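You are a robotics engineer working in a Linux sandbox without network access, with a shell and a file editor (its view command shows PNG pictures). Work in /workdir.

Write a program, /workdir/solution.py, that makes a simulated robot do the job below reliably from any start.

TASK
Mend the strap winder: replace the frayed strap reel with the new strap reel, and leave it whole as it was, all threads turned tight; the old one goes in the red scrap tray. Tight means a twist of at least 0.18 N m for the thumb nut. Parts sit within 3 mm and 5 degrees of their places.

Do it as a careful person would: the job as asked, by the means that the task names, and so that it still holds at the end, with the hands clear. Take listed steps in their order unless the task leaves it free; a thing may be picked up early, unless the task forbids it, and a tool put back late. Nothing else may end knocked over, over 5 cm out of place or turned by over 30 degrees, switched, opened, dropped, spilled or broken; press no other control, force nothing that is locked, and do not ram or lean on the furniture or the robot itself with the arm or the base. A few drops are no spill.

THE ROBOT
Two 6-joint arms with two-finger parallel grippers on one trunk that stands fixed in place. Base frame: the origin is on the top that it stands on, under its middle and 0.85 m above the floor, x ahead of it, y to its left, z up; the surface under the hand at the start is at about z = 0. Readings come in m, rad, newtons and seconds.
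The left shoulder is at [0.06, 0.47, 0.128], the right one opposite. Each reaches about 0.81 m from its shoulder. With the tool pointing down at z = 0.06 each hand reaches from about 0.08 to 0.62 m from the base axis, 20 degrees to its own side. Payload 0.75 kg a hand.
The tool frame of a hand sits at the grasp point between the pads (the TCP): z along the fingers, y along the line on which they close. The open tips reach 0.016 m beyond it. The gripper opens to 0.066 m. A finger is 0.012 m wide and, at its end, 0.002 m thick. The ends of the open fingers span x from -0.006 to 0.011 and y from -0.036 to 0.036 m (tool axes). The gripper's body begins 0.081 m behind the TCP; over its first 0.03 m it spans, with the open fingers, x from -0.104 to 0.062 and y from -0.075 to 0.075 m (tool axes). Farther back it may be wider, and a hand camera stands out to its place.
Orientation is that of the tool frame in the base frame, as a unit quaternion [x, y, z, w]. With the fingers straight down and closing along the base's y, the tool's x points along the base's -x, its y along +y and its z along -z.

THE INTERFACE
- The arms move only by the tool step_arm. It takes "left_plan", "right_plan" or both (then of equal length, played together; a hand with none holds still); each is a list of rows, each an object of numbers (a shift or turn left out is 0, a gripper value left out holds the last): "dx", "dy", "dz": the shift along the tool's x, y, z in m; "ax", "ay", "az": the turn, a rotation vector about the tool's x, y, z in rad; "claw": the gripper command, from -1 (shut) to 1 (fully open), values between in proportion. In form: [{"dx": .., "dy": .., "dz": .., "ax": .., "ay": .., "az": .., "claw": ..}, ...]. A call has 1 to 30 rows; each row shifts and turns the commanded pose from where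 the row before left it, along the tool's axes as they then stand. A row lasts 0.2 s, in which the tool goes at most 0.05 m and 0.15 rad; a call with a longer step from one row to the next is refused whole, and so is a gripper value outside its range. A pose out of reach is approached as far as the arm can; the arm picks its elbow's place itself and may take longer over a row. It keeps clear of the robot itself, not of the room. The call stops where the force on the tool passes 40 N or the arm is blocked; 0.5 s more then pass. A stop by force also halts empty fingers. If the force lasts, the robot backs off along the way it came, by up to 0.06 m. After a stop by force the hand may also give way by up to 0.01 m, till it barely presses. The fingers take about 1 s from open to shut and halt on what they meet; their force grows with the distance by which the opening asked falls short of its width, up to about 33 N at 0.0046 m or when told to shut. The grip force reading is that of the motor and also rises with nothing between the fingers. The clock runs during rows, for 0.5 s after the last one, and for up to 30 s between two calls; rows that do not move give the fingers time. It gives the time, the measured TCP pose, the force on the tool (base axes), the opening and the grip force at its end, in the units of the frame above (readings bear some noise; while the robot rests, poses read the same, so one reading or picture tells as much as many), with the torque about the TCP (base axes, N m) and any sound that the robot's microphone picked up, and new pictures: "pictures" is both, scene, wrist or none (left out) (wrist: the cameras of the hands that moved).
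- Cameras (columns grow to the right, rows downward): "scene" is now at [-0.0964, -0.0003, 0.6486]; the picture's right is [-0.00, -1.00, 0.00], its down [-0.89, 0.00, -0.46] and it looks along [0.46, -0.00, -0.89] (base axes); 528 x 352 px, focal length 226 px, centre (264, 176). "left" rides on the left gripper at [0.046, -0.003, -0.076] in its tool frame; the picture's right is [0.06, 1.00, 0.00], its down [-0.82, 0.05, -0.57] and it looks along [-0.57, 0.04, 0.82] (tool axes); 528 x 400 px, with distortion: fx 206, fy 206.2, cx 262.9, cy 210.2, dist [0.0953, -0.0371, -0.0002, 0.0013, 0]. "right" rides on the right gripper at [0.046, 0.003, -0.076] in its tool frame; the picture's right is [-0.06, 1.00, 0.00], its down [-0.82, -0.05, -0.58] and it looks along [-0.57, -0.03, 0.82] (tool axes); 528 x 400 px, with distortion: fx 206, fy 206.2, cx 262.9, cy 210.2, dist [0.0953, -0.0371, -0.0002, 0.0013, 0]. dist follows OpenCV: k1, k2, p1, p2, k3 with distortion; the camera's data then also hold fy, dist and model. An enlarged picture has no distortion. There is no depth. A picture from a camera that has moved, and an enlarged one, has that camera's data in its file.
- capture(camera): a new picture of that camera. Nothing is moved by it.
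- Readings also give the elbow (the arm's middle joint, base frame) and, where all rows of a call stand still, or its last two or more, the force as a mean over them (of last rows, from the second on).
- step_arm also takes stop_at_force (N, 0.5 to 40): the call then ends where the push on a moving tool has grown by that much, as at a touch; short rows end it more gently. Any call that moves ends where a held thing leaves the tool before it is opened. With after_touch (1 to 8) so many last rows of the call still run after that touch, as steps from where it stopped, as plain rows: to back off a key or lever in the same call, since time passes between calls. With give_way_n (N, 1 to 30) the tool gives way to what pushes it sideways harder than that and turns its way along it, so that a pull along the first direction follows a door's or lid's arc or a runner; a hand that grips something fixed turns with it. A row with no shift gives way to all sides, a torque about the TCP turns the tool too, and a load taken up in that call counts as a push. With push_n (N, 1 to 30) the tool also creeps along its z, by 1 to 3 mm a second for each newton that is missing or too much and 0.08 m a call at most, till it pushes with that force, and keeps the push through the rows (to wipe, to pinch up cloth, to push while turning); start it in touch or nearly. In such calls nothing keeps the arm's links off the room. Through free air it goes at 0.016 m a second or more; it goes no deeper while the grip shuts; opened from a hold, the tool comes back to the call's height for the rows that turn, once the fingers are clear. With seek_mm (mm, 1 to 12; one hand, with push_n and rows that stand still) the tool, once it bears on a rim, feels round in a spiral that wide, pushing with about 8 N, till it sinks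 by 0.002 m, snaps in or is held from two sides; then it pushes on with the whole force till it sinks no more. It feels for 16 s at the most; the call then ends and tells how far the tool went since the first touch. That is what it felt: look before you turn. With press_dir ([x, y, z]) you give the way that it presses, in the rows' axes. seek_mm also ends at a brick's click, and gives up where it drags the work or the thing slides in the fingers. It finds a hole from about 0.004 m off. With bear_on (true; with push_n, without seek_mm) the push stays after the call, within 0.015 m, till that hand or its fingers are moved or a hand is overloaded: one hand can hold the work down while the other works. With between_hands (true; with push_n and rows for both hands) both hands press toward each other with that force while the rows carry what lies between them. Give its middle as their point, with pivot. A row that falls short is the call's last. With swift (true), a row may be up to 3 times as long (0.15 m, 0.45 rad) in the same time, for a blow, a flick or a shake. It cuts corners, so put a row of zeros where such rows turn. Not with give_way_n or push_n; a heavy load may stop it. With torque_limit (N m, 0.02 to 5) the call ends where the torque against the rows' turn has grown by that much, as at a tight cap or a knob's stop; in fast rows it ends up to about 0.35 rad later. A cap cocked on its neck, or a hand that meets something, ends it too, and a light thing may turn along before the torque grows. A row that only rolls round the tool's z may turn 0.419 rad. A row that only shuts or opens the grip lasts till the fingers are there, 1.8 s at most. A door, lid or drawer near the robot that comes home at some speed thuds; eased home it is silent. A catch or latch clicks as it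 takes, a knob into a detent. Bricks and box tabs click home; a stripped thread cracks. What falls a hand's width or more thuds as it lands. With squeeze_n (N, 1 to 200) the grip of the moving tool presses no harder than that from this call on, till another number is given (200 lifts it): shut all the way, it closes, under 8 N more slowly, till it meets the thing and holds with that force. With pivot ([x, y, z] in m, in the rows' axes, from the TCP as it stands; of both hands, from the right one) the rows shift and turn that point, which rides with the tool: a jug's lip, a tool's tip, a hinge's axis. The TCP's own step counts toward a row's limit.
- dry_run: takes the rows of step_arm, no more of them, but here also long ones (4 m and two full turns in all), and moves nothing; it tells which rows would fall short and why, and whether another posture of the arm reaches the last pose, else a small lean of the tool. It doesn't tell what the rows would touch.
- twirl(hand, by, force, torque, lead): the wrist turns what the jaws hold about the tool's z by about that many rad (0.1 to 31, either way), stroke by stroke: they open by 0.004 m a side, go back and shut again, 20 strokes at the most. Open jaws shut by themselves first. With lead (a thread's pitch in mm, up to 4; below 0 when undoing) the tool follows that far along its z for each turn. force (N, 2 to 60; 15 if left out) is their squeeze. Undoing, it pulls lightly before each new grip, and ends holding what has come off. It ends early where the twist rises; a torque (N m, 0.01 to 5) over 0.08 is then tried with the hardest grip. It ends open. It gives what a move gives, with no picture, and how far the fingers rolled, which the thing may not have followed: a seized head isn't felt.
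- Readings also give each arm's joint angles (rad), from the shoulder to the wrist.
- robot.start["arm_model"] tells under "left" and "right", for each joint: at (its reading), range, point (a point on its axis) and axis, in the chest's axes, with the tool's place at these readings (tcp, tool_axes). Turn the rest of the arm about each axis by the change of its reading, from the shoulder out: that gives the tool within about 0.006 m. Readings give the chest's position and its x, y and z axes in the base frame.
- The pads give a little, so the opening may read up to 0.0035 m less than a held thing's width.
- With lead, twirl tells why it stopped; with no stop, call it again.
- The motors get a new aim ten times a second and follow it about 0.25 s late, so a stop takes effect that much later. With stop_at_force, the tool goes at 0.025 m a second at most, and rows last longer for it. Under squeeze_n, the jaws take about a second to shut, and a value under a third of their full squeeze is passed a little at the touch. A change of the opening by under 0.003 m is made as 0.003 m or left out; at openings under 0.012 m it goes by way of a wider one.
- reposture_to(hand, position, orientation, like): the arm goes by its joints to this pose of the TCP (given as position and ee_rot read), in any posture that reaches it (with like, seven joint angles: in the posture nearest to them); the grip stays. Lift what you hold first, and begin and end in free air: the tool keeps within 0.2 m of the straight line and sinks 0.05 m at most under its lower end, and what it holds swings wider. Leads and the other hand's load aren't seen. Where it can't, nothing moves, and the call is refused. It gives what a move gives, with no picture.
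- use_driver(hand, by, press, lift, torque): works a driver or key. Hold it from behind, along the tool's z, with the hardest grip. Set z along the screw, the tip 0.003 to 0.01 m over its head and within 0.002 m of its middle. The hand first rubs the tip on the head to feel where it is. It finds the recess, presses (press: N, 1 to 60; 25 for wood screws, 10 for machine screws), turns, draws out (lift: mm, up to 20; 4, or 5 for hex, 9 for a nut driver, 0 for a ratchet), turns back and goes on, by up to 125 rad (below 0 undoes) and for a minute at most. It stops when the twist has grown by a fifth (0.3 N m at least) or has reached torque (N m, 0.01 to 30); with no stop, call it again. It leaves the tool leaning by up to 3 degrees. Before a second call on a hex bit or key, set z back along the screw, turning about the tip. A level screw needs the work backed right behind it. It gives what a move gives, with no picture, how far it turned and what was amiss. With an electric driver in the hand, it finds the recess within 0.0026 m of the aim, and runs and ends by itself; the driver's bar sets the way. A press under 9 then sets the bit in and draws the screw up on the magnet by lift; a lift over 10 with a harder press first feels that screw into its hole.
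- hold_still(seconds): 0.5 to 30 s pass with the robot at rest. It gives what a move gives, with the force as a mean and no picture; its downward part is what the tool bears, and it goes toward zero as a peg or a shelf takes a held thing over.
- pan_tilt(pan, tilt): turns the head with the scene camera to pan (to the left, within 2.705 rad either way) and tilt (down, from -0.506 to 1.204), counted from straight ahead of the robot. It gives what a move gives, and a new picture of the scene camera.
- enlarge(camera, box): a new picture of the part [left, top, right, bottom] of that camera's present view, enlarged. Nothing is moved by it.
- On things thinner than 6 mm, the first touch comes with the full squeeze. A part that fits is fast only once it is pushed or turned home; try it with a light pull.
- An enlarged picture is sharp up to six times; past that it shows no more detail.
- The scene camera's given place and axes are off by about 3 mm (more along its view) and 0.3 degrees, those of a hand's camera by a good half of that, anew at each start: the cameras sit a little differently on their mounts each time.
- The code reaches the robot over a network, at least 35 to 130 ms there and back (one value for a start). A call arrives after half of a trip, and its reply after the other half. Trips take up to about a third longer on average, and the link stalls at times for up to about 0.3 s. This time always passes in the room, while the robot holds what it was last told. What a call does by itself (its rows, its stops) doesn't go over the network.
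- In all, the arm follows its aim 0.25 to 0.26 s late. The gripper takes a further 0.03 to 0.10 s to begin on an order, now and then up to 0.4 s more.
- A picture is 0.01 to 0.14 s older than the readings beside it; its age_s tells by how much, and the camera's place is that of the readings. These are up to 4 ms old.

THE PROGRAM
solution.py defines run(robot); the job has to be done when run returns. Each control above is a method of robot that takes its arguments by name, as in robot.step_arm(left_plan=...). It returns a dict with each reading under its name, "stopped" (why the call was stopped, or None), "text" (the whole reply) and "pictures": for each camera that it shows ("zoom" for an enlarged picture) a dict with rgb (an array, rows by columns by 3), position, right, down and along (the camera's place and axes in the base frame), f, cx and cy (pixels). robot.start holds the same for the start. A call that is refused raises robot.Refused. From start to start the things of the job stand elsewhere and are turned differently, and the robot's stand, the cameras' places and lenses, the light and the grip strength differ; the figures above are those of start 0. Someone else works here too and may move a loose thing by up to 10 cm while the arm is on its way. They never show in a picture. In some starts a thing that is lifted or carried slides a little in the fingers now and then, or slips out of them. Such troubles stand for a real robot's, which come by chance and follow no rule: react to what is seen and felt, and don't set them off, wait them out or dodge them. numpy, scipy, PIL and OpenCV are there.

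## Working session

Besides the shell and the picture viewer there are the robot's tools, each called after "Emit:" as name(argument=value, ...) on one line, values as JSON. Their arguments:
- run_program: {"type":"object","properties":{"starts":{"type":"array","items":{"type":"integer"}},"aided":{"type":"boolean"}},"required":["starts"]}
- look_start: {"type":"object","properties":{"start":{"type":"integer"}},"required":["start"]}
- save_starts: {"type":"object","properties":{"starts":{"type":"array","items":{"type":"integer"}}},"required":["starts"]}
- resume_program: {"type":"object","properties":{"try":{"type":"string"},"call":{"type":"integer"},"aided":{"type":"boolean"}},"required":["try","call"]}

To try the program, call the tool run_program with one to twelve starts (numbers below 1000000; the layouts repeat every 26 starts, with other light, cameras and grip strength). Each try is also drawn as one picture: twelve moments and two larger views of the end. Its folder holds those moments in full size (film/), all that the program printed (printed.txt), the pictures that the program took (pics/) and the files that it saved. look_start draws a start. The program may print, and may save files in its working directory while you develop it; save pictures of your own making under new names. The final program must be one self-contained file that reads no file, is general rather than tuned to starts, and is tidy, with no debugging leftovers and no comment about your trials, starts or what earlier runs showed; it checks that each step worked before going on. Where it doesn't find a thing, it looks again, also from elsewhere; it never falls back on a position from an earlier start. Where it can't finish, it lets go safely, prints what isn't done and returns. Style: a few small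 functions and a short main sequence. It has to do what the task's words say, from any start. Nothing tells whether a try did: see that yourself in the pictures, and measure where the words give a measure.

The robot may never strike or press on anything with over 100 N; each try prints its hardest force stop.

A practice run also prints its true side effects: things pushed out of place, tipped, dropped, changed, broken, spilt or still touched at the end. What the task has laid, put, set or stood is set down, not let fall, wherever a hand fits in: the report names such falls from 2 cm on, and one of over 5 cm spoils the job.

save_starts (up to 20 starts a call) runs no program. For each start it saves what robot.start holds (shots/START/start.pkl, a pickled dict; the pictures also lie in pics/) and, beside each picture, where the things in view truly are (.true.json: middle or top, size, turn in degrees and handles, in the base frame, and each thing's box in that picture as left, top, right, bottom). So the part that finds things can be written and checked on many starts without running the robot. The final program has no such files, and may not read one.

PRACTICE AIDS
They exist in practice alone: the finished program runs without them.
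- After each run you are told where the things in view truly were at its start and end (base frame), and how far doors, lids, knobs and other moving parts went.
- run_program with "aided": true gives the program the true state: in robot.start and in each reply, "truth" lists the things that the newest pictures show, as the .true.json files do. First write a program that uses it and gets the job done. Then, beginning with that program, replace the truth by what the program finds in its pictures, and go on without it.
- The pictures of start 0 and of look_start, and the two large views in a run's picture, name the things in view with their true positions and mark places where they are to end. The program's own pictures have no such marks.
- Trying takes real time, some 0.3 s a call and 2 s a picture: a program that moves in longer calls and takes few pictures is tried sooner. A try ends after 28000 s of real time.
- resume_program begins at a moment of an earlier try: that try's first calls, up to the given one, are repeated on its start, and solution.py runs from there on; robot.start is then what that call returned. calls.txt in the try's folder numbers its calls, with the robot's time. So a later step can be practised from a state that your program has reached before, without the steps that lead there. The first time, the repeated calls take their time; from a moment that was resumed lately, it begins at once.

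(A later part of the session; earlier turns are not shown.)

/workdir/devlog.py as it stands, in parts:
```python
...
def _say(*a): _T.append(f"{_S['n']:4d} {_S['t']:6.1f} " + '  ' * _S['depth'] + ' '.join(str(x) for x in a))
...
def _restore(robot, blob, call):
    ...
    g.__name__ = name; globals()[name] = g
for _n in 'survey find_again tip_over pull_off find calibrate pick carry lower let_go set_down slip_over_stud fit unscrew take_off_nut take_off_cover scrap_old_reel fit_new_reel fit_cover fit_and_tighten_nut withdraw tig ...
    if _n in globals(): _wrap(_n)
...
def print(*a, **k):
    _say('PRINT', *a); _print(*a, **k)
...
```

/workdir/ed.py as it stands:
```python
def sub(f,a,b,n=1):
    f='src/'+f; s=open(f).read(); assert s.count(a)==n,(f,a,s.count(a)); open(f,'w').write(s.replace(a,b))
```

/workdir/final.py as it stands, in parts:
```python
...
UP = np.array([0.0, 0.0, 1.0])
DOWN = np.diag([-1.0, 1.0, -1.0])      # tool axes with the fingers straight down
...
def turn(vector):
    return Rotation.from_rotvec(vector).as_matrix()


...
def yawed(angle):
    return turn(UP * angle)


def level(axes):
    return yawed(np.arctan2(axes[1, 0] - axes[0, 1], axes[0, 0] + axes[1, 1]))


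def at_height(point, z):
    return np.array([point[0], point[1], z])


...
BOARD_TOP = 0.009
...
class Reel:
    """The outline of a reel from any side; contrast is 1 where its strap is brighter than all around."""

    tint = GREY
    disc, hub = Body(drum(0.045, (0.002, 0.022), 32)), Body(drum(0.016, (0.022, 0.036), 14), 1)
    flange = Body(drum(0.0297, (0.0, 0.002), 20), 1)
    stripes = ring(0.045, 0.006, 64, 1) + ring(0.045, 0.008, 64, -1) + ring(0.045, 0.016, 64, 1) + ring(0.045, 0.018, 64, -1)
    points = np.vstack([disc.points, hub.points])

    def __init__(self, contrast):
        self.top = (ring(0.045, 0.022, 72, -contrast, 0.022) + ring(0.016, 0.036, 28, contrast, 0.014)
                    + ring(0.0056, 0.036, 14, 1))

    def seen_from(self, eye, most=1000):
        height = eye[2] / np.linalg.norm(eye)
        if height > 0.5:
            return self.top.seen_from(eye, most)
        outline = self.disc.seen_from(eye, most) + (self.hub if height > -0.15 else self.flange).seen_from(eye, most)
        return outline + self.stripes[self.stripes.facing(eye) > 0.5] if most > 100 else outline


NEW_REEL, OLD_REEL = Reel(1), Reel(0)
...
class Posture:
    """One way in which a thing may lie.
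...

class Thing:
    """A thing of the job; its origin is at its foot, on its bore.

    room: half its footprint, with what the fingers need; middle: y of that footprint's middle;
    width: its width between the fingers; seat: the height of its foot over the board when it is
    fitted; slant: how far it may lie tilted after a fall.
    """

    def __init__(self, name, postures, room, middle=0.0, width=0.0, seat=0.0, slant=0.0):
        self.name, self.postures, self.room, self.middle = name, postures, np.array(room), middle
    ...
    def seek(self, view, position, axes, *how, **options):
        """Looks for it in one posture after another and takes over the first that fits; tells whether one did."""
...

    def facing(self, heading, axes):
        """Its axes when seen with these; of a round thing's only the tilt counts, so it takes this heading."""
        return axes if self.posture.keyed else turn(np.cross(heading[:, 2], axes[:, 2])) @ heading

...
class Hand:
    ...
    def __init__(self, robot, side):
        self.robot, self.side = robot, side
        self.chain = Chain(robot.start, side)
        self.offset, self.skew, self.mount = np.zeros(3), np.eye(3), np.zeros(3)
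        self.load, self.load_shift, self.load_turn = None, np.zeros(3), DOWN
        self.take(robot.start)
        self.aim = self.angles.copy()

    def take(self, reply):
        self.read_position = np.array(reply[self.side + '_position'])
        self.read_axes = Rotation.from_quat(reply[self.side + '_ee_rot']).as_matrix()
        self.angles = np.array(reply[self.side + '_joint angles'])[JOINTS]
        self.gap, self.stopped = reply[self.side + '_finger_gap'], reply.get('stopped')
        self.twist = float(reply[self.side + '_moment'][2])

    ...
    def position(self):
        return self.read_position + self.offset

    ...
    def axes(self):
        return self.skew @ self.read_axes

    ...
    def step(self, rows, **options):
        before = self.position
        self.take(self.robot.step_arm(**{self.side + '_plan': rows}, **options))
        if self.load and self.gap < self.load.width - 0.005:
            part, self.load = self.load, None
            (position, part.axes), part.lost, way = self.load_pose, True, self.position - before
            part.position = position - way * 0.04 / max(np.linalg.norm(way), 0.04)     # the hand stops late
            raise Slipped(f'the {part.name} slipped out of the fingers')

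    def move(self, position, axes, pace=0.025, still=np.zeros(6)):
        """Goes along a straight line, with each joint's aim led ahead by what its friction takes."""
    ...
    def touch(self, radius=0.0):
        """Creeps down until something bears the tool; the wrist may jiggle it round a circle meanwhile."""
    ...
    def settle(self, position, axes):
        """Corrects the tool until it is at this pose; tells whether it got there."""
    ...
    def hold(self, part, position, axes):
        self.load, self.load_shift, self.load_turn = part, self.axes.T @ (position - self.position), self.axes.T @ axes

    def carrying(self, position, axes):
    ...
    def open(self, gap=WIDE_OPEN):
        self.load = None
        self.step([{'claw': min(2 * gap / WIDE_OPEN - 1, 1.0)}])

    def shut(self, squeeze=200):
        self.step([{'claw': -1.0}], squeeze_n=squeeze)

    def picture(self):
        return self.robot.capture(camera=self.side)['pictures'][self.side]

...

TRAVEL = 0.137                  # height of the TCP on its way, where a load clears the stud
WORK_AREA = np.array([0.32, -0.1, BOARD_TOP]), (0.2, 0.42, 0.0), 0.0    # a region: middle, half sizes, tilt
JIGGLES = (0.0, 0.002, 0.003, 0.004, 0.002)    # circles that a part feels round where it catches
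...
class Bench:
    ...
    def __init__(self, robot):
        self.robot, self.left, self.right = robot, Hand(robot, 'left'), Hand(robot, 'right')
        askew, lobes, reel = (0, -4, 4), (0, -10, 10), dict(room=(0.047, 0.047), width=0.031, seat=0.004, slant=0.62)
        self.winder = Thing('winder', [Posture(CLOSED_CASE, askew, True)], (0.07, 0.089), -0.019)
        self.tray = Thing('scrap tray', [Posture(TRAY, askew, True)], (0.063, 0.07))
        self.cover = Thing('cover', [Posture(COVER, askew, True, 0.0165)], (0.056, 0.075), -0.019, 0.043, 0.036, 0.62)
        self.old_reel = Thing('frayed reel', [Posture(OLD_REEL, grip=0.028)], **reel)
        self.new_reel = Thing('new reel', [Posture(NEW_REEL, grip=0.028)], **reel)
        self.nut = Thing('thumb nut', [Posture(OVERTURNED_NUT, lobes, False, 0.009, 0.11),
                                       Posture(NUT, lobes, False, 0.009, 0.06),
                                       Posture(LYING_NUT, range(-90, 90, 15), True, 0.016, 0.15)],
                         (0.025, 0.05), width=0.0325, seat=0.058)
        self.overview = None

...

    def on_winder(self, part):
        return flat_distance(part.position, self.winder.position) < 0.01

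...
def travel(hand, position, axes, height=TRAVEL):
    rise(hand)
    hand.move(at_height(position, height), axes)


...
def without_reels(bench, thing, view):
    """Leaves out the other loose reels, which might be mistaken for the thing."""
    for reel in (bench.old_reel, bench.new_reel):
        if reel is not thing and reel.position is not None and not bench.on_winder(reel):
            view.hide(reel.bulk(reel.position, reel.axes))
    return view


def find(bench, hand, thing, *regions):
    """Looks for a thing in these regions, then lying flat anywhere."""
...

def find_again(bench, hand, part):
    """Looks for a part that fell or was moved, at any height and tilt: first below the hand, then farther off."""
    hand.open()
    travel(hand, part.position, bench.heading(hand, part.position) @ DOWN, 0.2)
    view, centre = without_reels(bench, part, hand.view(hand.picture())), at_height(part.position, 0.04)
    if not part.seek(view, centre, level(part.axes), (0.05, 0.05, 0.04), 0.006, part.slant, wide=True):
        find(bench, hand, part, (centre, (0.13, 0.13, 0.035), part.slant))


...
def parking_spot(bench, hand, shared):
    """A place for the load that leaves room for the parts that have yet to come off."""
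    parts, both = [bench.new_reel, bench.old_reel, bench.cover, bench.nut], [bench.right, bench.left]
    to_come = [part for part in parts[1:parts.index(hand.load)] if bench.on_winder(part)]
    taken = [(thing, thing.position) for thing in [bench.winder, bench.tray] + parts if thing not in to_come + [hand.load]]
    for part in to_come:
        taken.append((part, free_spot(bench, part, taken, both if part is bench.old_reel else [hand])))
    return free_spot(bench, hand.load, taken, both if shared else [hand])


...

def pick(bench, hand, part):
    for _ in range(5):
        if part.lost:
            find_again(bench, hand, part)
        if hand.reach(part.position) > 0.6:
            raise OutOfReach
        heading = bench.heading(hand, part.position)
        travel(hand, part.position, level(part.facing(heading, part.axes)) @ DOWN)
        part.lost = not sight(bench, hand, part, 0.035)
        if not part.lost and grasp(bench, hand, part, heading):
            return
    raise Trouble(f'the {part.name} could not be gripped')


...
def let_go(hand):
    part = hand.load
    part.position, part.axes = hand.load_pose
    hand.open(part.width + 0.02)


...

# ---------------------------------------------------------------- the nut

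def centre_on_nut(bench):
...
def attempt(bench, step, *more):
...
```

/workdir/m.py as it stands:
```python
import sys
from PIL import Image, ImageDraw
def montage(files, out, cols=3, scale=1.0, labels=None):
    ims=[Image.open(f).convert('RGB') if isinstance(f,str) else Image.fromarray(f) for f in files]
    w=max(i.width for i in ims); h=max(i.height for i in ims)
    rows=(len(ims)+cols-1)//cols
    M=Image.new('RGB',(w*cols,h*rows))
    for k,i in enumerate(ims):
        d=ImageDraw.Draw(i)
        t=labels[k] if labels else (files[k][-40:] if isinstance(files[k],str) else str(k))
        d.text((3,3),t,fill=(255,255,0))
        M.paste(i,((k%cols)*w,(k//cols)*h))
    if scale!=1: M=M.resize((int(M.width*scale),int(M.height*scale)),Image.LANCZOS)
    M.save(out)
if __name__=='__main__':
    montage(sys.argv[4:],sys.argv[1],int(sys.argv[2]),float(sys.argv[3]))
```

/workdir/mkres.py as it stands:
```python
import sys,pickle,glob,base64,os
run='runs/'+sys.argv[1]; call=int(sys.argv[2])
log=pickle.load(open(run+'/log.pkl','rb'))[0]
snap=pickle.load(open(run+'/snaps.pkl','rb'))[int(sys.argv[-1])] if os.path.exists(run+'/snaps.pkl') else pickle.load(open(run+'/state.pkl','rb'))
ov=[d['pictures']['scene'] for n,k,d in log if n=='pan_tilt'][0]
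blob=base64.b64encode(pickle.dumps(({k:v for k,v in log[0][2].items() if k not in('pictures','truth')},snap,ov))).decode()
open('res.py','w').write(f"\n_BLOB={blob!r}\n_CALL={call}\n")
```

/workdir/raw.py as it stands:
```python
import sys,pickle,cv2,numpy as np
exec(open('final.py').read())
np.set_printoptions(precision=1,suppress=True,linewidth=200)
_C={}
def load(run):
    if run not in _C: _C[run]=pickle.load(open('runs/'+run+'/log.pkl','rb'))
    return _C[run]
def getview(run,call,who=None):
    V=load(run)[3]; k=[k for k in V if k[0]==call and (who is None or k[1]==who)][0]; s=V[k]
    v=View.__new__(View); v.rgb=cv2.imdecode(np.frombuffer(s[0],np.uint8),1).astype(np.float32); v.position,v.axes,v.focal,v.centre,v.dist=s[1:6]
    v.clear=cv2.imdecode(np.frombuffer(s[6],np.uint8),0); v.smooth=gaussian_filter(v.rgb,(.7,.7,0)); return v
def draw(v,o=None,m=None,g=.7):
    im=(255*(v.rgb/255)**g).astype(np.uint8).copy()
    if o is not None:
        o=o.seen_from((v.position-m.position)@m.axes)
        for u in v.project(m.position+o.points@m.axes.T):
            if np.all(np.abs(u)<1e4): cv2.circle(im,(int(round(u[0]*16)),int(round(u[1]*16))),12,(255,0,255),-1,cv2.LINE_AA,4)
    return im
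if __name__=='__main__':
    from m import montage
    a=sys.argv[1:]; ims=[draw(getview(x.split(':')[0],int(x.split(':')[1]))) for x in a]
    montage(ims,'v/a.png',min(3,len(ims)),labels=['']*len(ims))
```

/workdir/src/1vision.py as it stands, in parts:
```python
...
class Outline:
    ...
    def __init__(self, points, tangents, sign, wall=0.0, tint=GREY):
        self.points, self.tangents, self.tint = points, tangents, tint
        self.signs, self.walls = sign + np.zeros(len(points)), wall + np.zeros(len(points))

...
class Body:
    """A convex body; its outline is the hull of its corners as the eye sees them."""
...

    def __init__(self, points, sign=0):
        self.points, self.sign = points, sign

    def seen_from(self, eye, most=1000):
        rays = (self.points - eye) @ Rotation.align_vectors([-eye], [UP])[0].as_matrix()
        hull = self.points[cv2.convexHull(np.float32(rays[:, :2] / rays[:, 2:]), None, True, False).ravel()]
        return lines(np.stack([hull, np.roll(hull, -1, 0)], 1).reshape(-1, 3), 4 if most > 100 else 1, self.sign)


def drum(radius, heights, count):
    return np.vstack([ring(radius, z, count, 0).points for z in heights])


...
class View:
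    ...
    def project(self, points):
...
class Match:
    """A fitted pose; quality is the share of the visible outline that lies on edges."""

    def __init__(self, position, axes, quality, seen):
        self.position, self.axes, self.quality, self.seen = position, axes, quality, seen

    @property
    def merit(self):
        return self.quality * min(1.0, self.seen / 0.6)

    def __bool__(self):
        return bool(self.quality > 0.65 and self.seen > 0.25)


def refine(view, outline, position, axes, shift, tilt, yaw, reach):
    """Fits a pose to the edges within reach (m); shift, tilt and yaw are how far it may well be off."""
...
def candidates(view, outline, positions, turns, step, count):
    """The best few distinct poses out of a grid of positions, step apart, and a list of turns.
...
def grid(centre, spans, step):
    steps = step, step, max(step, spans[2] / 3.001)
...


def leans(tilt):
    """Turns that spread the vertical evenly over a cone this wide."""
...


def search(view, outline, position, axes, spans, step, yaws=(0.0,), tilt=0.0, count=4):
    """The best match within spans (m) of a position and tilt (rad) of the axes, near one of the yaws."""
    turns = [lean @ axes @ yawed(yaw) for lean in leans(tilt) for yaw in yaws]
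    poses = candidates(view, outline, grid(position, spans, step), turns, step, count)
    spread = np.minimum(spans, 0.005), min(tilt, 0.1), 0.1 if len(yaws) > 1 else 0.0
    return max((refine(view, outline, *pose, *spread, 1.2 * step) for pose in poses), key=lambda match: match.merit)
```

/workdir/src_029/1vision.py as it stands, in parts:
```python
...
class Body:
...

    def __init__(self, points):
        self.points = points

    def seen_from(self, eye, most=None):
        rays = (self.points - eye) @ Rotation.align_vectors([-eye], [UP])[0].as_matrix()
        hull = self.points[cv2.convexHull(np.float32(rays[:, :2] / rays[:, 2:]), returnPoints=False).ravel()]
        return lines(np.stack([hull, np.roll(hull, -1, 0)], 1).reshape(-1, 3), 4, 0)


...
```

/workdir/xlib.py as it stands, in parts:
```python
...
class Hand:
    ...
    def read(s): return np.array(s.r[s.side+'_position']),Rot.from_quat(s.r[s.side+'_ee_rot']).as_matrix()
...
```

View /workdir/v/a.png

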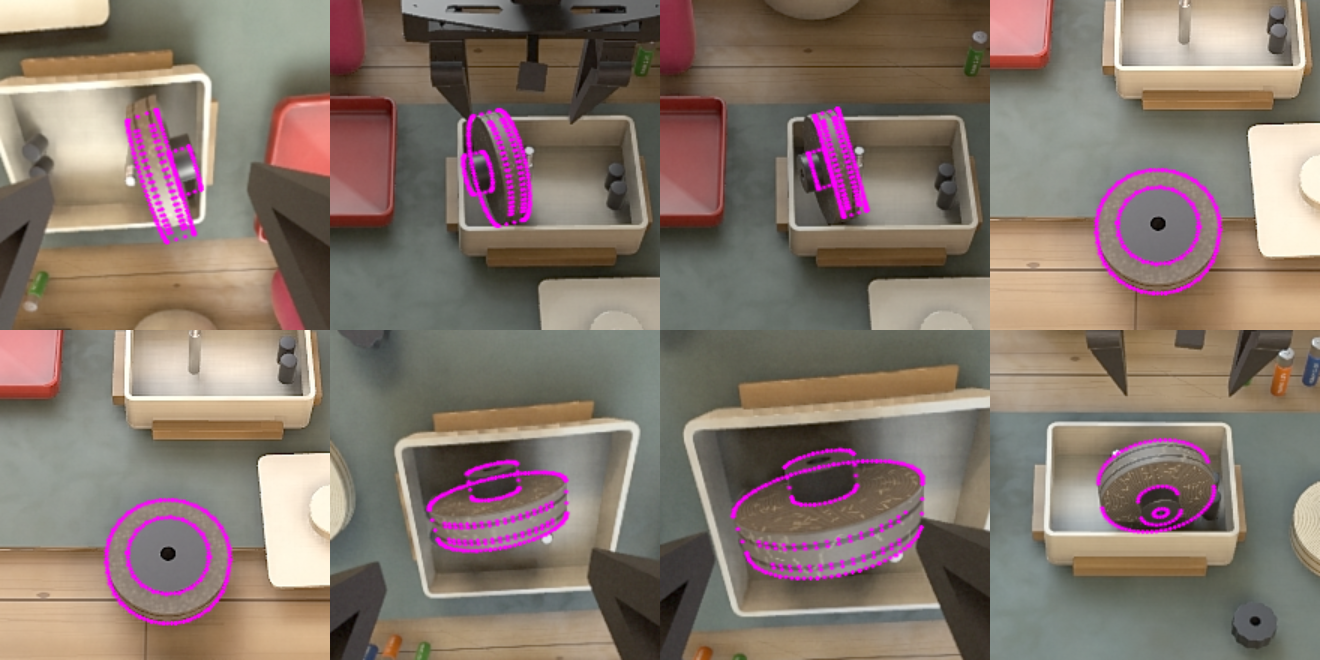

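```bash
cd /workdir && cat > t34.py <<'EOF'
from raw import *
from m import montage
import time,sys
from multiprocessing import Pool
T={'029_start102':(.311,-.033,.056),'029_start103':(.187,.009,.018),'030_start103':(.187,.009,.018),'027_start29':None}
Reel.hub.sign=Reel.flange.sign=0
def job(a):
    run,call=a; v=getview(run,call); s=[s for s in load(run)[2] if s[0]==call][0]; t0=time.time()
    c=np.array(T[run] or s[13]['centre']); scene=v.position[2]>.5
    p=at_height(c+([.04,-.03,0] if scene else [.02,-.015,0]),.045); step=.004
    P=candidates(v,OLD_REEL,grid(p,(.13,.13,.002) if scene else (.05,.05,.002),step),[l@DOWN for l in leans(2.4)],step,int(sys.argv[1])); t1=time.time()
    R=lambda p,a:refine(v,OLD_REEL,p,a,np.full(3,.005),.1,0,1.2*step)
    M=[R(*q) for q in P]; rng=np.random.default_rng(0); hist=[]
    dist=lambda m:np.linalg.norm(m.position+.018*m.axes[:,2]-c)
    for keep in (40,20,10,5,3,3):
        M=sorted(M,key=lambda m:-m.merit)[:keep]
        M=[max([m]+[R(m.position+rng.normal(0,.003,3),turn(rng.normal(0,.05,3))@m.axes) for _ in range(40//keep)],key=lambda m:m.merit) for m in M]
        hist.append('%.2f/%.2f'%(max([0]+[m.merit for m in M if dist(m)<.025]),max([0]+[m.merit for m in M if dist(m)>.04])))
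    m=max(M,key=lambda m:m.merit)
    u=v.project(c).astype(int); im=draw(v,OLD_REEL,m); x,y=np.clip(u-110,0,np.array(im.shape[1::-1])-220)
    return f'{run} {call} q{m.quality:.2f} d{(m.position+.018*m.axes[:,2]-c)*1000} n{m.axes[:,2].round(2).tolist()} {t1-t0:.0f}s {time.time()-t1:.0f}s '+' '.join(hist),cv2.resize(im[y:y+220,x:x+220],None,fx=1.5,fy=1.5)
if __name__=='__main__':
    J=[('029_start102',c) for c in (98,99,101,102,103,104)]+[('029_start103',c) for c in (133,135)]+[('027_start29',c) for c in (113,123,127,129)]
    J=[(r,min(k[0] for k in load(r)[3] if k[0]>=c)) for r,c in J]
    with Pool(2) as p: R=p.map(job,J,1)
    for r in R: print(r[0])
    montage([r[1] for r in R],'v/a.png',4,labels=['']*12)
EOF
python3 t34.py 150
```

```text
029_start102 98 q0.89 d[-2.6  1.7  0. ] n[-0.28, 0.96, -0.01] 1s 11s 0.81/0.67 0.81/0.67 0.86/0.69 0.89/0.00 0.89/0.00 0.89/0.00
029_start102 99 q0.74 d[-3.6  8.2 -0.7] n[-0.19, 0.91, 0.36] 8s 12s 0.72/0.64 0.72/0.64 0.72/0.66 0.72/0.69 0.72/0.69 0.74/0.70
029_start102 101 q0.80 d[ 6.7 -9.8 -9.6] n[0.28, -0.96, -0.01] 9s 12s 0.65/0.74 0.66/0.74 0.66/0.77 0.66/0.78 0.78/0.78 0.80/0.78
029_start102 103 q0.88 d[-4.9  3.4  0.6] n[-0.28, 0.96, 0.0] 1s 12s 0.86/0.63 0.86/0.65 0.87/0.65 0.87/0.65 0.88/0.00 0.88/0.00
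029_start102 103 q0.88 d[-4.9  3.4  0.6] n[-0.28, 0.96, 0.0] 1s 12s 0.86/0.63 0.86/0.65 0.87/0.65 0.87/0.65 0.88/0.00 0.88/0.00
029_start102 105 q0.89 d[-4.9  5.2  2.7] n[-0.28, 0.96, 0.01] 1s 12s 0.88/0.59 0.89/0.59 0.89/0.59 0.89/0.61 0.89/0.00 0.89/0.00
029_start103 133 q0.97 d[-1.7 -1.   3.1] n[0.03, 0.01, -1.0] 8s 11s 0.96/0.76 0.96/0.78 0.97/0.78 0.97/0.78 0.97/0.00 0.97/0.00
029_start103 135 q0.96 d[-1.1 -0.9  2. ] n[0.03, 0.01, -1.0] 8s 11s 0.96/0.77 0.96/0.80 0.96/0.80 0.96/0.00 0.96/0.00 0.96/0.00
027_start29 113 q0.92 d[1.3 0.1 0.5] n[-0.99, -0.13, 0.01] 1s 11s 0.90/0.68 0.90/0.68 0.90/0.73 0.90/0.73 0.91/0.73 0.92/0.73
027_start29 123 q0.96 d[ 1.7 -0.6  0.4] n[-0.99, -0.13, 0.01] 1s 12s 0.94/0.59 0.94/0.59 0.96/0.64 0.96/0.66 0.96/0.66 0.96/0.66
027_start29 127 q0.92 d[ 14.7  -2.6 -18.7] n[-0.99, -0.13, 0.02] 8s 11s 0.90/0.80 0.90/0.80 0.92/0.80 0.92/0.80 0.92/0.80 0.92/0.80
027_start29 129 q0.94 d[ 1.7 -0.2  0.6] n[-0.99, -0.13, 0.01] 1s 12s 0.92/0.65 0.92/0.65 0.94/0.65 0.94/0.65 0.94/0.65 0.94/0.65
```

```bash
cd /workdir && python3 - <<'EOF'
from ed import sub
sub('1vision.py','''    def __bool__(self):
''','''    def __lt__(self, other):
        return self.merit < other.merit

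    def __bool__(self):
''')
sub('1vision.py','''    return max((refine(view, outline, *pose, *spread, 1.2 * step) for pose in poses), key=lambda match: match.merit)
''','''    matches, chance = [refine(view, outline, *pose, *spread, 1.2 * step) for pose in poses], np.random.default_rng(0)

    def jostled(match):
        pose = match.position + chance.normal(0, 0.003, 3), turn(chance.normal(0, 0.05, 3)) @ match.axes
        return refine(view, outline, *pose, *spread, 1.2 * step)

    while len(matches) > 8:            # out of many, the better half gets further tries
        better = sorted(matches)[len(matches) // 2:]
        matches = [max([match] + [jostled(match) for _ in range(1 + 30 // len(better))]) for match in better]
    return max(matches)
''')
sub('1wshapes.py','Body(drum(0.016, (0.022, 0.036), 14), 1)','Body(drum(0.016, (0.022, 0.036), 14))')
sub('1wshapes.py','Body(drum(0.0297, (0.0, 0.002), 20), 1)','Body(drum(0.0297, (0.0, 0.002), 20))')
sub('1vision.py','''    def __init__(self, points, sign=0):
        self.points, self.sign = points, sign
''','''    def __init__(self, points):
        self.points = points
''')
sub('1vision.py','''np.float32(rays[:, :2] / rays[:, 2:]), None, True, False).ravel()]''','''np.float32(rays[:, :2] / rays[:, 2:]), returnPoints=False).ravel()]''')
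sub('1vision.py','else 1, self.sign)','else 1, 0)')
sub('1wshapes.py','''class Thing:
''','''class Rolling(Posture):
    """The posture of a reel, which may also have rolled onto its edge or over onto its hub."""

    def search(self, view, position, axes, spans, step, tilt, wide=False):
        match = super().search(view, position, axes, spans, step, tilt, wide)
        if not wide or match.merit > 0.8:
            return match
        tumbled = search(view, self.outline, at_height(position, BOARD_TOP + 0.036), DOWN, (*spans[:2], 0.003), 0.004,
                         tilt=2.4 if tilt else 0.03, count=150 if tilt else 8)
        tumbled.quality -= 0.16
        return max(match, tumbled)


class Thing:
''')
sub('3job.py','[Posture(OLD_REEL, grip=0.028)]','[Rolling(OLD_REEL, grip=0.028)]')
sub('3job.py','[Posture(NEW_REEL, grip=0.028)]','[Rolling(NEW_REEL, grip=0.028)]')
sub('2arm.py','self.load, self.load_shift, self.load_turn = None, np.zeros(3), DOWN','self.load, self.load_gap, self.load_shift, self.load_turn = None, 0.0, np.zeros(3), DOWN')
sub('2arm.py','self.gap < self.load.width - 0.005','self.gap < self.load_gap - 0.005')
sub('2arm.py','''        self.load, self.load_shift, self.load_turn = part, self.axes.T @ (position - self.position), self.axes.T @ axes
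''','''        self.load, self.load_gap = part, self.gap
        self.load_shift, self.load_turn = self.axes.T @ (position - self.position), self.axes.T @ axes
''')
sub('3job.py','''def find_again(bench, hand, part):
    """Looks for a part that fell or was moved, at any height and tilt: first below the hand, then farther off."""
    hand.open()
    travel(hand, part.position, bench.heading(hand, part.position) @ DOWN, 0.2)
    view, centre = without_reels(bench, part, hand.view(hand.picture())), at_height(part.position, 0.04)
    if not part.seek(view, centre, level(part.axes), (0.05, 0.05, 0.04), 0.006, part.slant, wide=True):
        find(bench, hand, part, (centre, (0.13, 0.13, 0.035), part.slant))
''','''def look_down(bench, hand, part):
    """Looks from above for a part near where it is thought to be, at any height and tilt."""
    hand.open()
    travel(hand, part.position, bench.heading(hand, part.position) @ DOWN, HIGH)
    view, centre = without_reels(bench, part, hand.view(hand.picture())), at_height(part.position, 0.035)
    return part.seek(view, centre, level(part.axes), (0.05, 0.05, 0.035), 0.006, part.slant, wide=True)


def find_again(bench, hand, part):
    """Looks for a part that fell or was moved: first below the hand, then farther off."""
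    if not look_down(bench, hand, part):
        find(bench, hand, part, (at_height(part.position, 0.035), (0.15, 0.15, 0.035), part.slant))
''')
sub('3job.py','''TRAVEL = 0.137                  # height of the TCP on its way, where a load clears the stud
''','''TRAVEL, HIGH = 0.137, 0.2       # heights of the TCP at which a load, and a reel held by its rim, clear the stud
FLATTEST = 0.75                 # rad that the fingers must slope down for the hand to clear the bench
''')
sub('3job.py','''    def on_winder(self, part):
''','''    @property
    def things(self):
        return [self.winder, self.tray, self.new_reel, self.old_reel, self.cover, self.nut]

    def on_winder(self, part):
''')
sub('3job.py','''    parts, both = [bench.new_reel, bench.old_reel, bench.cover, bench.nut], [bench.right, bench.left]
    to_come = [part for part in parts[1:parts.index(hand.load)] if bench.on_winder(part)]
    taken = [(thing, thing.position) for thing in [bench.winder, bench.tray] + parts if thing not in to_come + [hand.load]]
''','''    things, both = bench.things, [bench.right, bench.left]
    to_come = [part for part in things[things.index(bench.old_reel):things.index(hand.load)] if bench.on_winder(part)]
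    taken = [(thing, thing.position) for thing in things if thing not in to_come + [hand.load]]
''')
sub('3job.py','''        heading = bench.heading(hand, part.position)
        travel(hand, part.position, level(part.facing(heading, part.axes)) @ DOWN)
''','''        if part.tumbled:
            set_upright(bench, hand, part)
            continue
        heading = bench.heading(hand, part.position)
        travel(hand, part.position, level(part.facing(heading, part.axes)) @ DOWN)
''')
sub('3job.py','''def pick(bench, hand, part):
    for _ in range(5):''','''def pick(bench, hand, part):
    for _ in range(6):''')
sub('1wshapes.py','''    def facing(self, heading, axes):
''','''    @property
    def tumbled(self):
        return isinstance(self.posture, Rolling) and self.axes[2, 2] < 0.68

    def facing(self, heading, axes):
''')
sub('3job.py','''# ---------------------------------------------------------------- the nut
''','''# ---------------------------------------------------------------- a reel that has tumbled

def unit(vector):
    return vector / np.linalg.norm(vector)


def clearest_way(bench, hand, reel, position):
    """The level direction in which sloping fingers best get at a place; straight from the shoulder the wrist locks."""
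    def merit(angle):
        way = yawed(angle) @ outward
        lane = position - np.outer([0.06, 0.1, 0.15], way)
        gaps = [(np.abs((lane - thing.position) @ bench.winder.axes - [0, thing.middle, 0])[:, :2] - thing.room).max(1)
                for thing in bench.things if thing is not reel]
        return np.minimum(np.min(gaps, 0), 0.04).sum() + 0.01 * way[0] - 0.02 * abs(angle)

    outward = unit(at_height(position - hand.chain.points[0], 0.0))
    return yawed(max((0.5, -0.5, 1.0, -1.0), key=merit)) @ outward


def sloping(way, slope):
    """Tool axes that point down this slope along a level direction, with the y finger uppermost."""
    return np.c_[np.cross(UP, way), UP, way] @ turn([slope, 0.0, 0.0])


def rim_approach(reel, way):
    """The tool's pose with a finger on either side of the reel's rim, and how much flatter than they the reel lies."""
    face = reel.axes[:, 2] * np.sign(reel.axes[2, 2])
    way = unit(at_height(face, 0.0)) if face[2] < 0.96 else way
    downhill = unit(way - face * (way @ face))
    slope = np.arcsin(-downhill[2])
    axes, flatter = sloping(way, max(slope, FLATTEST)), max(FLATTEST - slope, 0.0)
    rim = reel.position + 0.012 * reel.axes[:, 2] - 0.045 * downhill
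    return rim + axes @ [0.0, 0.026 * flatter, 0.003], axes, flatter


def pinch_rim(bench, hand, reel):
    """Takes the reel by its faces; one that lies on its hub is first tipped up by the lower finger."""
    way = clearest_way(bench, hand, reel, reel.position)
    position, axes, flatter = rim_approach(reel, way)
    flip = max(np.eye(3), yawed(np.pi), key=lambda flip: (axes @ flip)[:, 0] @ hand.axes[:, 0])
    hand.open(0.046 + 0.02 * flatter)
    travel(hand, position - 0.05 * axes[:, 2], axes @ flip, HIGH)
    for back in (0.05, 0.03):
        hand.move(position - back * axes[:, 2], axes @ flip, 0.012)
        if not reel.seek(hand.view(hand.picture()), reel.position, reel.axes, [0.012] * 3, 0.002, 0.1):
            return False
        position = rim_approach(reel, way)[0]
    if not hand.settle(position, axes @ flip):
        return False
    hand.move(position + flatter * (0.02 * unit(at_height(axes[:, 2], 0.0)) + 0.045 * UP), axes @ flip, 0.005)
    hand.shut()
    if abs(hand.gap - 0.02) < 0.004:
        held = axes @ turn([-np.pi / 2 * np.sign(reel.axes[:, 2] @ axes[:, 1]), 0.0, 0.0])
        hand.hold(reel, hand.position + 0.042 * axes[:, 2] - 0.012 * held[:, 2], held)
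    return hand.load is reel


def lay_down(bench, hand):
    """Rests the far rim of the pinched reel on a free place, with its hub on the upper side, and lets it sink."""
    reel, spot = hand.load, parking_spot(bench, hand, shared=False)
    axes = sloping(clearest_way(bench, hand, reel, spot), FLATTEST) @ yawed(np.pi * (hand.load_turn[1, 2] < 0))
    hand.move(at_height(hand.position, HIGH), hand.axes, 0.012)
    try:
        hand.move(hand.position, level(hand.axes @ DOWN) @ DOWN)
        travel(hand, spot, level(axes @ DOWN) @ DOWN, HIGH)
        for height in (0.12, 0.075):
            hand.move(spot + UP * height, axes, 0.012)
    finally:
        if hand.load:
            hand.touch()
            let_go(hand)
    reel.position, reel.axes = spot, np.eye(3)


def set_upright(bench, hand, reel):
    if look_down(bench, hand, reel) and reel.tumbled:
        if pinch_rim(bench, hand, reel):
            lay_down(bench, hand)
        else:
            hand.open()
        hand.move(hand.position - 0.04 * hand.axes[:, 2], hand.axes, 0.008)
        hand.move(at_height(hand.position, HIGH), hand.axes)
    reel.lost = True


# ---------------------------------------------------------------- the nut
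''')
EOF
sed -i "s/for _n in 'survey /for _n in 'survey set_upright pinch_rim lay_down /" devlog.py
cat > e17.py <<'EOF'
def _truth(robot,name):
    robot.capture(camera='scene'); t=_S['truth'].get(name); return t and (np.array(t['centre'])*1000, t['yaw'], t['tilt'])
def run(robot):
    b=_restore(robot,_BLOB,_CALL)
    for H in (b.left,b.right): H.take(robot.start); H.aim=H.angles.copy()
    H=getattr(b,_HAND); ok=attempt(b,pick,H,b.old_reel); _say('RESULT',ok,_truth(robot,'frayed strap reel'))
EOF
echo "_HAND='left'" > sc2.py; python3 - <<'EOF'
exec(open('final.py').read()) if 0 else None
EOF
./mk.sh res.py sc2.py e17.py; python3 - <<'EOF'
exec(open('final.py').read())
print(sloping(np.array([1.,0,0]),.75).round(2), np.linalg.det(sloping(np.array([1.,0,0]),.75)), turn([-np.pi/2,0,0])[:,2].round(2))
EOF
```

```text
1256 final.py
[[ 0.    0.68  0.73]
 [ 1.    0.    0.  ]
 [ 0.    0.73 -0.68]] 1.0 [0. 1. 0.]
```

Emit:
resume_program(try="029_start103", call=132, aided=true)

```text
start 103: the program ran to its end; ended at 342 s after 40 calls; force stops 0; side effects: winder reel old is still touched; picture: runs/031_start103/film.png
truly, at the start (base frame, m): new strap reel middle [0.373, -0.182, 0.027], turned 76.0 degrees; winder cover middle [0.363, -0.03, 0.056], turned -90.0 degrees; thumb nut middle [0.363, -0.011, 0.076], turned -90.0 degrees; red scrap tray top [0.395, 0.17, 0.013], turned -90.0 degrees; stain spray trigger middle [0.503, 0.153, 0.183], turned to -0.0 degrees (shut 0.0, open 18.0); winder case middle [0.363, -0.03, 0.045], turned -90.0 degrees; winder board middle [0.333, -0.03, 0.012], turned -90.0 degrees; scrap tray middle [0.395, 0.17, 0.02], turned -90.0 degrees; stain spray middle [0.535, 0.158, 0.118], turned -170.0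 degrees; rechargeable battery middle [0.498, -0.16, 0.025], turned -90.0 degrees; rechargeable battery middle [0.51, -0.13, 0.025], turned -90.0 degrees; rechargeable battery middle [0.498, -0.22, 0.025], turned -90.0 degrees; rechargeable battery middle [0.51, -0.19, 0.025], turned -90.0 degrees; sprayer pump handle middle [0.63, 0.02, 0.241], slid to 0.0 (shut 0.0, open 0.09); grater drum middle [0.38, -0.43, 0.135], turned to 0.0 degrees (shut 0.0, open 360.0); soap flaker crank middle [0.293, -0.43, 0.098], turned to 0.0 degrees (shut 0.0, open 360.0)
truly, at the end (base frame, m): new strap reel middle [0.373, -0.182, 0.027], turned 76.0 degrees; winder cover middle [0.223, -0.139, 0.02], turned -87.0 degrees; thumb nut middle [0.083, -0.013, 0.009], turned 80.0 degrees; frayed strap reel middle [0.233, 0.005, 0.027], turned -162.0 degrees; red scrap tray top [0.396, 0.17, 0.013], turned -90.0 degrees; winder board middle [0.333, -0.03, 0.012], turned -90.0 degrees; winder case middle [0.363, -0.031, 0.045], turned -90.0 degrees; soap flaker crank middle [0.293, -0.43, 0.098], turned to 0.0 degrees (shut 0.0, open 360.0); grater drum middle [0.38, -0.43, 0.135], turned to 0.0 degrees (shut 0.0, open 360.0); scrap tray middle [0.396, 0.17, 0.02], turned -90.0 degrees; flake drawer middle [0.371, -0.43, 0.027], slid to 0.0 (shut 0.0, open 0.08); rechargeable battery middle [0.51, -0.13, 0.025], turned -90.0 degrees; rechargeable battery middle [0.498, -0.16, 0.025], turned -90.0 degrees; stain spray trigger middle [0.503, 0.153, 0.183], turned to -0.0 degrees (shut 0.0, open 18.0); rechargeable battery middle [0.51, -0.19, 0.025], turned -90.0 degrees; rechargeable battery middle [0.498, -0.22, 0.025], turned -90.0 degrees
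truly, parts that move: stain spray trigger turns from 0 (shut) to 18 (open) degrees: -0 at the start, -0 to -0 on the way, -0 at the end; sprayer pump handle slides from 0 (shut) to 90 (open) mm: 0 at the start, 0 to 0 on the way, 0 at the end; grater drum turns from 0 (shut) to 360 (open) degrees: 0 at the start, 0 to 0 on the way, 0 at the end; soap flaker crank turns from 0 (shut) to 360 (open) degrees: 0 at the start, 0 to 0 on the way, 0 at the end; flake drawer slides from 0 (shut) to 80 (open) mm: 0 at the start, 0 to 0 on the way, 0 at the end
```

```bash
cd /workdir && d=$(ls -d runs/* | tail -1); sed 's/  */ /g; s/ F \[[^]]*\]//' $d/trace.txt | cut -c1-170 | head -60
```

```text
 0 224.9 pick left frayed reel
 0 224.9 find_again left frayed reel
 134 226.8 mv l [302.6 81.4 200. ] err [ 1.5 -1.2 -2.1] [ 0. -0.2 -0. ] gap 0.066
 135 226.8 see look_down OLD_REEL q0.39 s0.61 at [260.1 28.8 80.8] d [-42.4 -52.7 45.8] rot [31.4 -6.7 -0.7] true [183. 9. 0.] y-34.0 t180 FAIL
 135 226.8 see look_down OLD_REEL q0.50 s1.00 at [343.6 156.4 -56.2] d [ 41.1 75. -101.2] rot [-9.1 96.5 3.7] true [183. 9. 0.] y-34.0 t180 FAIL
 135 226.8 find left frayed reel 
 136 226.8 see find OLD_REEL q0.61 s1.00 at [190.6 8.9 8.5] d [-112. -72.5 -26.5] rot [ 3.4 14.5 0.6] true [183. 9. 0.] y-34.0 t180 FAIL
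 136 226.8 see find OLD_REEL q0.96 s1.00 at [184.8 7.8 39.6] d [-117.8 -73.6 -5.4] rot [ 0.1 -1.5 -0.1] true [183. 9. 0.] y-34.0 t180 
 136 226.8 set_upright left frayed reel
 138 270.2 mv l [184.8 7.8 200. ] err [-3.5 0.3 0.1] [ 0.3 -0.6 -0. ] gap 0.066
 139 270.2 see look_down OLD_REEL q0.69 s1.00 at [191.5 15.3 9.6] d [ 6.7 7.5 -25.4] rot [0.4 4.2 0.4] true [183. 9. 0.] y-34.0 t180 
 139 270.2 see look_down OLD_REEL q1.00 s1.00 at [193. 15.1 35.5] d [ 8.3 7.2 -9.5] rot [1.7 1.4 3.1] true [183. 9. 0.] y-34.0 t180 
 139 270.2 pinch_rim left frayed reel
 141 285.8 mv l [207. 80.4 200. ] err [2.8 2.4 1.9] [ 0. -0. 0.1] gap 0.0609
 142 288.8 mv l [207. 80.4 70.4] err [-0.1 -1.1 0.3] [ 7.6 -0.5 2.7] gap 0.0609
 143 288.8 see pinch_rim OLD_REEL q0.96 s0.95 at [190.5 7.5 37.3] d [-2.5 -7.6 1.8] rot [-2.2 -1.6 0. ] true [183. 9. 0.] y-34.0 t180 
 144 290.5 mv l [201.5 57.5 57.7] err [ 0.5 -0.5 0.7] [8.3 0.1 2.6] gap 0.0609
 145 290.5 see pinch_rim OLD_REEL q0.97 s0.95 at [190.9 7.6 36.8] d [ 0.4 0.1 -0.5] rot [ 0.1 0.1 -0. ] true [183. 9. 0.] y-34.0 t180 
 146 292.8 mv l [197.2 36.2 36.8] err [-1.1 -0.1 0.6] [ 8.6 -0.2 2.5] gap 0.0609
 147 294.1 mv l [197.2 36.2 36.8] err [-1.1 -1. 0.4] [ 9.1 -0.1 2.8] gap 0.0612
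 148 295.3 mv l [197.2 36.2 36.8] err [-1.6 -0.5 0.2] [ 9.2 -0.6 1.9] gap 0.0609
 149 296.5 mv l [197.2 36.2 36.8] err [-1.6 -0.5 0.3] [ 9.2 -0.6 1.9] gap 0.0609
 150 297.7 mv l [197.2 36.2 36.8] err [-1.5 -0.6 0.3] [ 9.2 -0.6 1.9] gap 0.0609
 151 300.1 mv l [194.1 22. 69.6] err [ 4.8 2.3 -2.4] [ 5.3 -0.1 2. ] gap 0.0609
 152 301.6 shut 0.0222 32.9 Mz 0.0 at [198.4 23.3 68.6]
 152 301.6 lay_down left
 153 304.6 mv l [198.4 23.3 200. ] err [-0.5 1.4 -3.9] [ 0.5 0.3 -0. ] gap 0.0216
 154 307.0 mv l [197.9 24.7 196.1] err [ 3.3 -1.1 2.3] [-0.1 -0.1 0.5] gap 0.0216
 155 313.7 mv l [236.9 13.1 200. ] err [-1.4 -0.1 0.2] [-0.1 0.2 -0.5] gap 0.0216
 156 316.3 mv l [236.9 13.1 129. ] err [ 0.3 -0.3 -1.8] [0.1 0.2 0.1] gap 0.0216
 157 317.9 mv l [236.9 13.1 84. ] err [ 2.8 -0.4 11.2] [-1.2 -0.1 0.4] gap 0.0216
 158 321.0 touch r () at [239.3 15.1 93.9] load [237.8 -4.3 54.8]
 158 321.0 let_go left
 160 324.1 mv l [242.9 44.3 121. ] err [-3.2 -1. 2.5] [-0.2 -0.1 -0.3] gap 0.0504
 161 325.7 mv l [239.7 43.3 200. ] err [ 0.2 0.6 -0.8] [-0.1 -0.2 -0.4] gap 0.0504
 161 325.7 find_again left frayed reel
 163 333.4 mv l [236.9 13.1 200. ] err [ 2.5 -1.2 -1.9] [ 0.4 -0.1 0.7] gap 0.0654
 164 333.4 see look_down OLD_REEL q0.94 s1.00 at [242.6 11.1 8.5] d [ 5.7 -2. -26.5] rot [ 1. -1. 0.1] true [233. 5. 9.] y-163.0 t0 
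 165 335.5 mv l [242.6 11.1 137. ] err [-0.5 1.2 2.4] [-0.3 0.1 -0.1] gap 0.0654
 166 335.5 see sight OLD_REEL q0.97 s1.00 at [241.4 9.9 8. ] d [-1.2 -1.3 -0.4] rot [-0. 0.6 0. ] true [233. 5. 9.] y-163.0 t0 
 168 338.7 mv l [238.5 8.8 72. ] err [-0.1 -0.8 1.9] [ 0.2 -0.1 0. ] gap 0.0525
 169 338.7 see sight OLD_REEL q0.97 s0.89 at [241.2 8.8 7.9] d [-0.2 -1. -0.2] rot [-0.3 -1. -0. ] true [233. 5. 9.] y-163.0 t0 
 170 340.8 mv l [237.7 8.4 47.8] err [ 0.5 -0.6 -1.4] [-0.3 -0. 0.1] gap 0.0525
 171 342.0 shut 0.0297 33.2 Mz -0.1 at [237.6 8.8 45.8]
 172 342.0 RESULT True (array([233., 5., 27.]), -162.0, 0)
```

```bash
cd /workdir && python3 - <<'EOF'
import pickle,numpy as np
L=pickle.load(open('runs/031_start103/log.pkl','rb'))[0]
for i,(n,k,d) in enumerate(L):
    if n=='step_arm' and 8<=i<=28 and i not in (15,16,17): print(i+132,np.round(d['left_joint angles'],2).tolist(),d['left_ft_force'])
EOF
sed -i 's/for height in (0.12, 0.075)/for height in (0.13, 0.09)/' src/3job.py; python3 mkres.py 029_start102 95 200; echo "_HAND='right'" > sc2.py; ./mk.sh res.py sc2.py e17.py
```

```text
140 [1.31, 0.42, 0.0, 1.06, 0.04, 1.68, -1.82] [-1.0, 5.2, -0.7]
141 [0.94, -0.15, 0.0, 2.04, 0.86, 0.85, -2.84] [1.7, -2.4, -0.8]
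142 [1.0, 0.09, 0.0, 2.19, 1.01, 0.57, -3.07] [-0.3, -0.2, 1.4]
144 [1.04, 0.16, 0.0, 2.13, 1.02, 0.55, -3.04] [-0.6, 2.6, 0.5]
146 [1.09, 0.25, 0.0, 2.09, 1.07, 0.49, -3.07] [-2.3, 4.2, 3.3]
150 [1.1, 0.26, 0.0, 2.08, 1.04, 0.5, -3.05] [-3.7, 1.9, 1.5]
151 [1.09, 0.21, 0.0, 2.05, 1.07, 0.53, -3.05] [0.8, 0.1, -3.2]
152 [1.09, 0.21, 0.0, 2.05, 1.08, 0.53, -3.06] [0.8, 0.4, -0.6]
153 [1.09, 0.01, 0.0, 1.83, 0.66, 0.82, -2.54] [-0.1, -0.1, -3.2]
154 [1.26, 0.38, 0.0, 1.13, 0.04, 1.64, -2.03] [-0.2, 3.9, -2.6]
155 [1.2, 0.48, 0.0, 0.98, 0.05, 1.7, 1.08] [-1.5, 1.7, -2.5]
156 [1.01, 0.16, 0.0, 1.94, 1.0, 0.61, 0.2] [1.6, -3.9, -2.3]
157 [1.0, 0.22, 0.0, 1.99, 1.19, 0.55, -0.02] [-0.9, 4.8, 8.4]
158 [1.0, 0.21, 0.0, 1.99, 1.15, 0.56, 0.02] [-0.8, -0.6, 0.8]
159 [1.0, 0.21, 0.0, 1.99, 1.16, 0.56, 0.02] [0.6, -1.5, 0.9]
160 [0.96, 0.09, 0.0, 2.04, 1.07, 0.63, 0.08] [0.8, -3.2, -0.4]
1256 final.py
```

Emit:
resume_program(try="029_start102", call=95, aided=true)

```text
start 102: the program ran to its end; ended at 258 s after 34 calls; force stops 0; side effects: none; picture: runs/032_start102/film.png
truly, at the start (base frame, m): new strap reel middle [0.254, -0.282, 0.027], turned 152.0 degrees; winder cover middle [0.313, -0.08, 0.056], turned -90.0 degrees; thumb nut middle [0.313, -0.061, 0.076], turned -90.0 degrees; red scrap tray top [0.345, 0.12, 0.013], turned -90.0 degrees; stain spray trigger middle [0.453, 0.103, 0.183], turned to -0.0 degrees (shut 0.0, open 18.0); stain spray middle [0.485, 0.108, 0.118], turned -170.0 degrees; scrap tray middle [0.345, 0.12, 0.02], turned -90.0 degrees; rechargeable battery middle [0.448, -0.21, 0.025], turned -90.0 degrees; rechargeable battery middle [0.448, -0.27, 0.025], turned -90.0 degrees; rechargeable battery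 middle [0.46, -0.24, 0.025], turned -90.0 degrees; rechargeable battery middle [0.46, -0.18, 0.025], turned -90.0 degrees; winder case middle [0.313, -0.08, 0.045], turned -90.0 degrees; sprayer trigger button middle [0.58, -0.088, 0.21], slid to -0.0 (shut 0.0, open 0.004); sprayer pump handle middle [0.58, -0.03, 0.241], slid to 0.0 (shut 0.0, open 0.09); grater drum middle [0.33, -0.48, 0.135], turned to 0.0 degrees (shut 0.0, open 360.0); winder board middle [0.283, -0.08, 0.012], turned -90.0 degrees
truly, at the end (base frame, m): new strap reel middle [0.254, -0.282, 0.027], turned 152.0 degrees; winder cover middle [0.174, -0.144, 0.02], turned -89.0 degrees; thumb nut middle [0.342, -0.235, 0.018], turned 37.0 degrees; frayed strap reel middle [0.181, -0.002, 0.027], turned -143.0 degrees; red scrap tray top [0.345, 0.12, 0.013], turned -90.0 degrees; winder board middle [0.283, -0.08, 0.012], turned -90.0 degrees; winder case middle [0.312, -0.079, 0.045], turned -90.0 degrees; strap winder leaflet middle [0.424, 0.428, 0.133], turned -90.0 degrees; scrubbing brush middle [0.22, 0.52, 0.019], turned -70.0 degrees; scrap tray middle [0.345, 0.12, 0.02], turned -90.0 degrees; stain spray trigger middle [0.453, 0.103, 0.183], turned to -0.0 degrees (shut 0.0, open 18.0); water pitcher middle [0.236, 0.69, 0.085], turned -125.0 degrees; stain spray middle [0.485, 0.108, 0.118], turned -170.0 degrees; rechargeable battery middle [0.46, -0.18, 0.025], turned -90.0 degrees; rechargeable battery middle [0.448, -0.21, 0.025], turned -90.0 degrees; softener pump middle [0.59, 0.54, 0.229], slid to -0.0 (shut 0.0, open 0.013)
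truly, parts that move: stain spray trigger turns from 0 (shut) to 18 (open) degrees: -0 at the start, -0 to -0 on the way, -0 at the end; sprayer trigger button slides from 0 (shut) to 4 (open) mm: -0 at the start, -0 to -0 on the way, -0 at the end; sprayer pump handle slides from 0 (shut) to 90 (open) mm: 0 at the start, 0 to 0 on the way, 0 at the end; grater drum turns from 0 (shut) to 360 (open) degrees: 0 at the start, 0 to 0 on the way, 0 at the end; charger lid turns from 0 (shut) to 100 (open) degrees: -0 at the start, -0 to -0 on the way, -0 at the end; soap flaker crank turns from 0 (shut) to 360 (open) degrees: 0 at the start, 0 to 0 on the way, 0 at the end; flake drawer slides from 0 (shut) to 80 (open) mm: 0 at the start, 0 to 0 on the way, 0 at the end; softener pump slides from 0 (shut) to 13 (open) mm: -0 at the start, -0 to -0 on the way, -0 at the end
Trouble: a place is out of reach.
```

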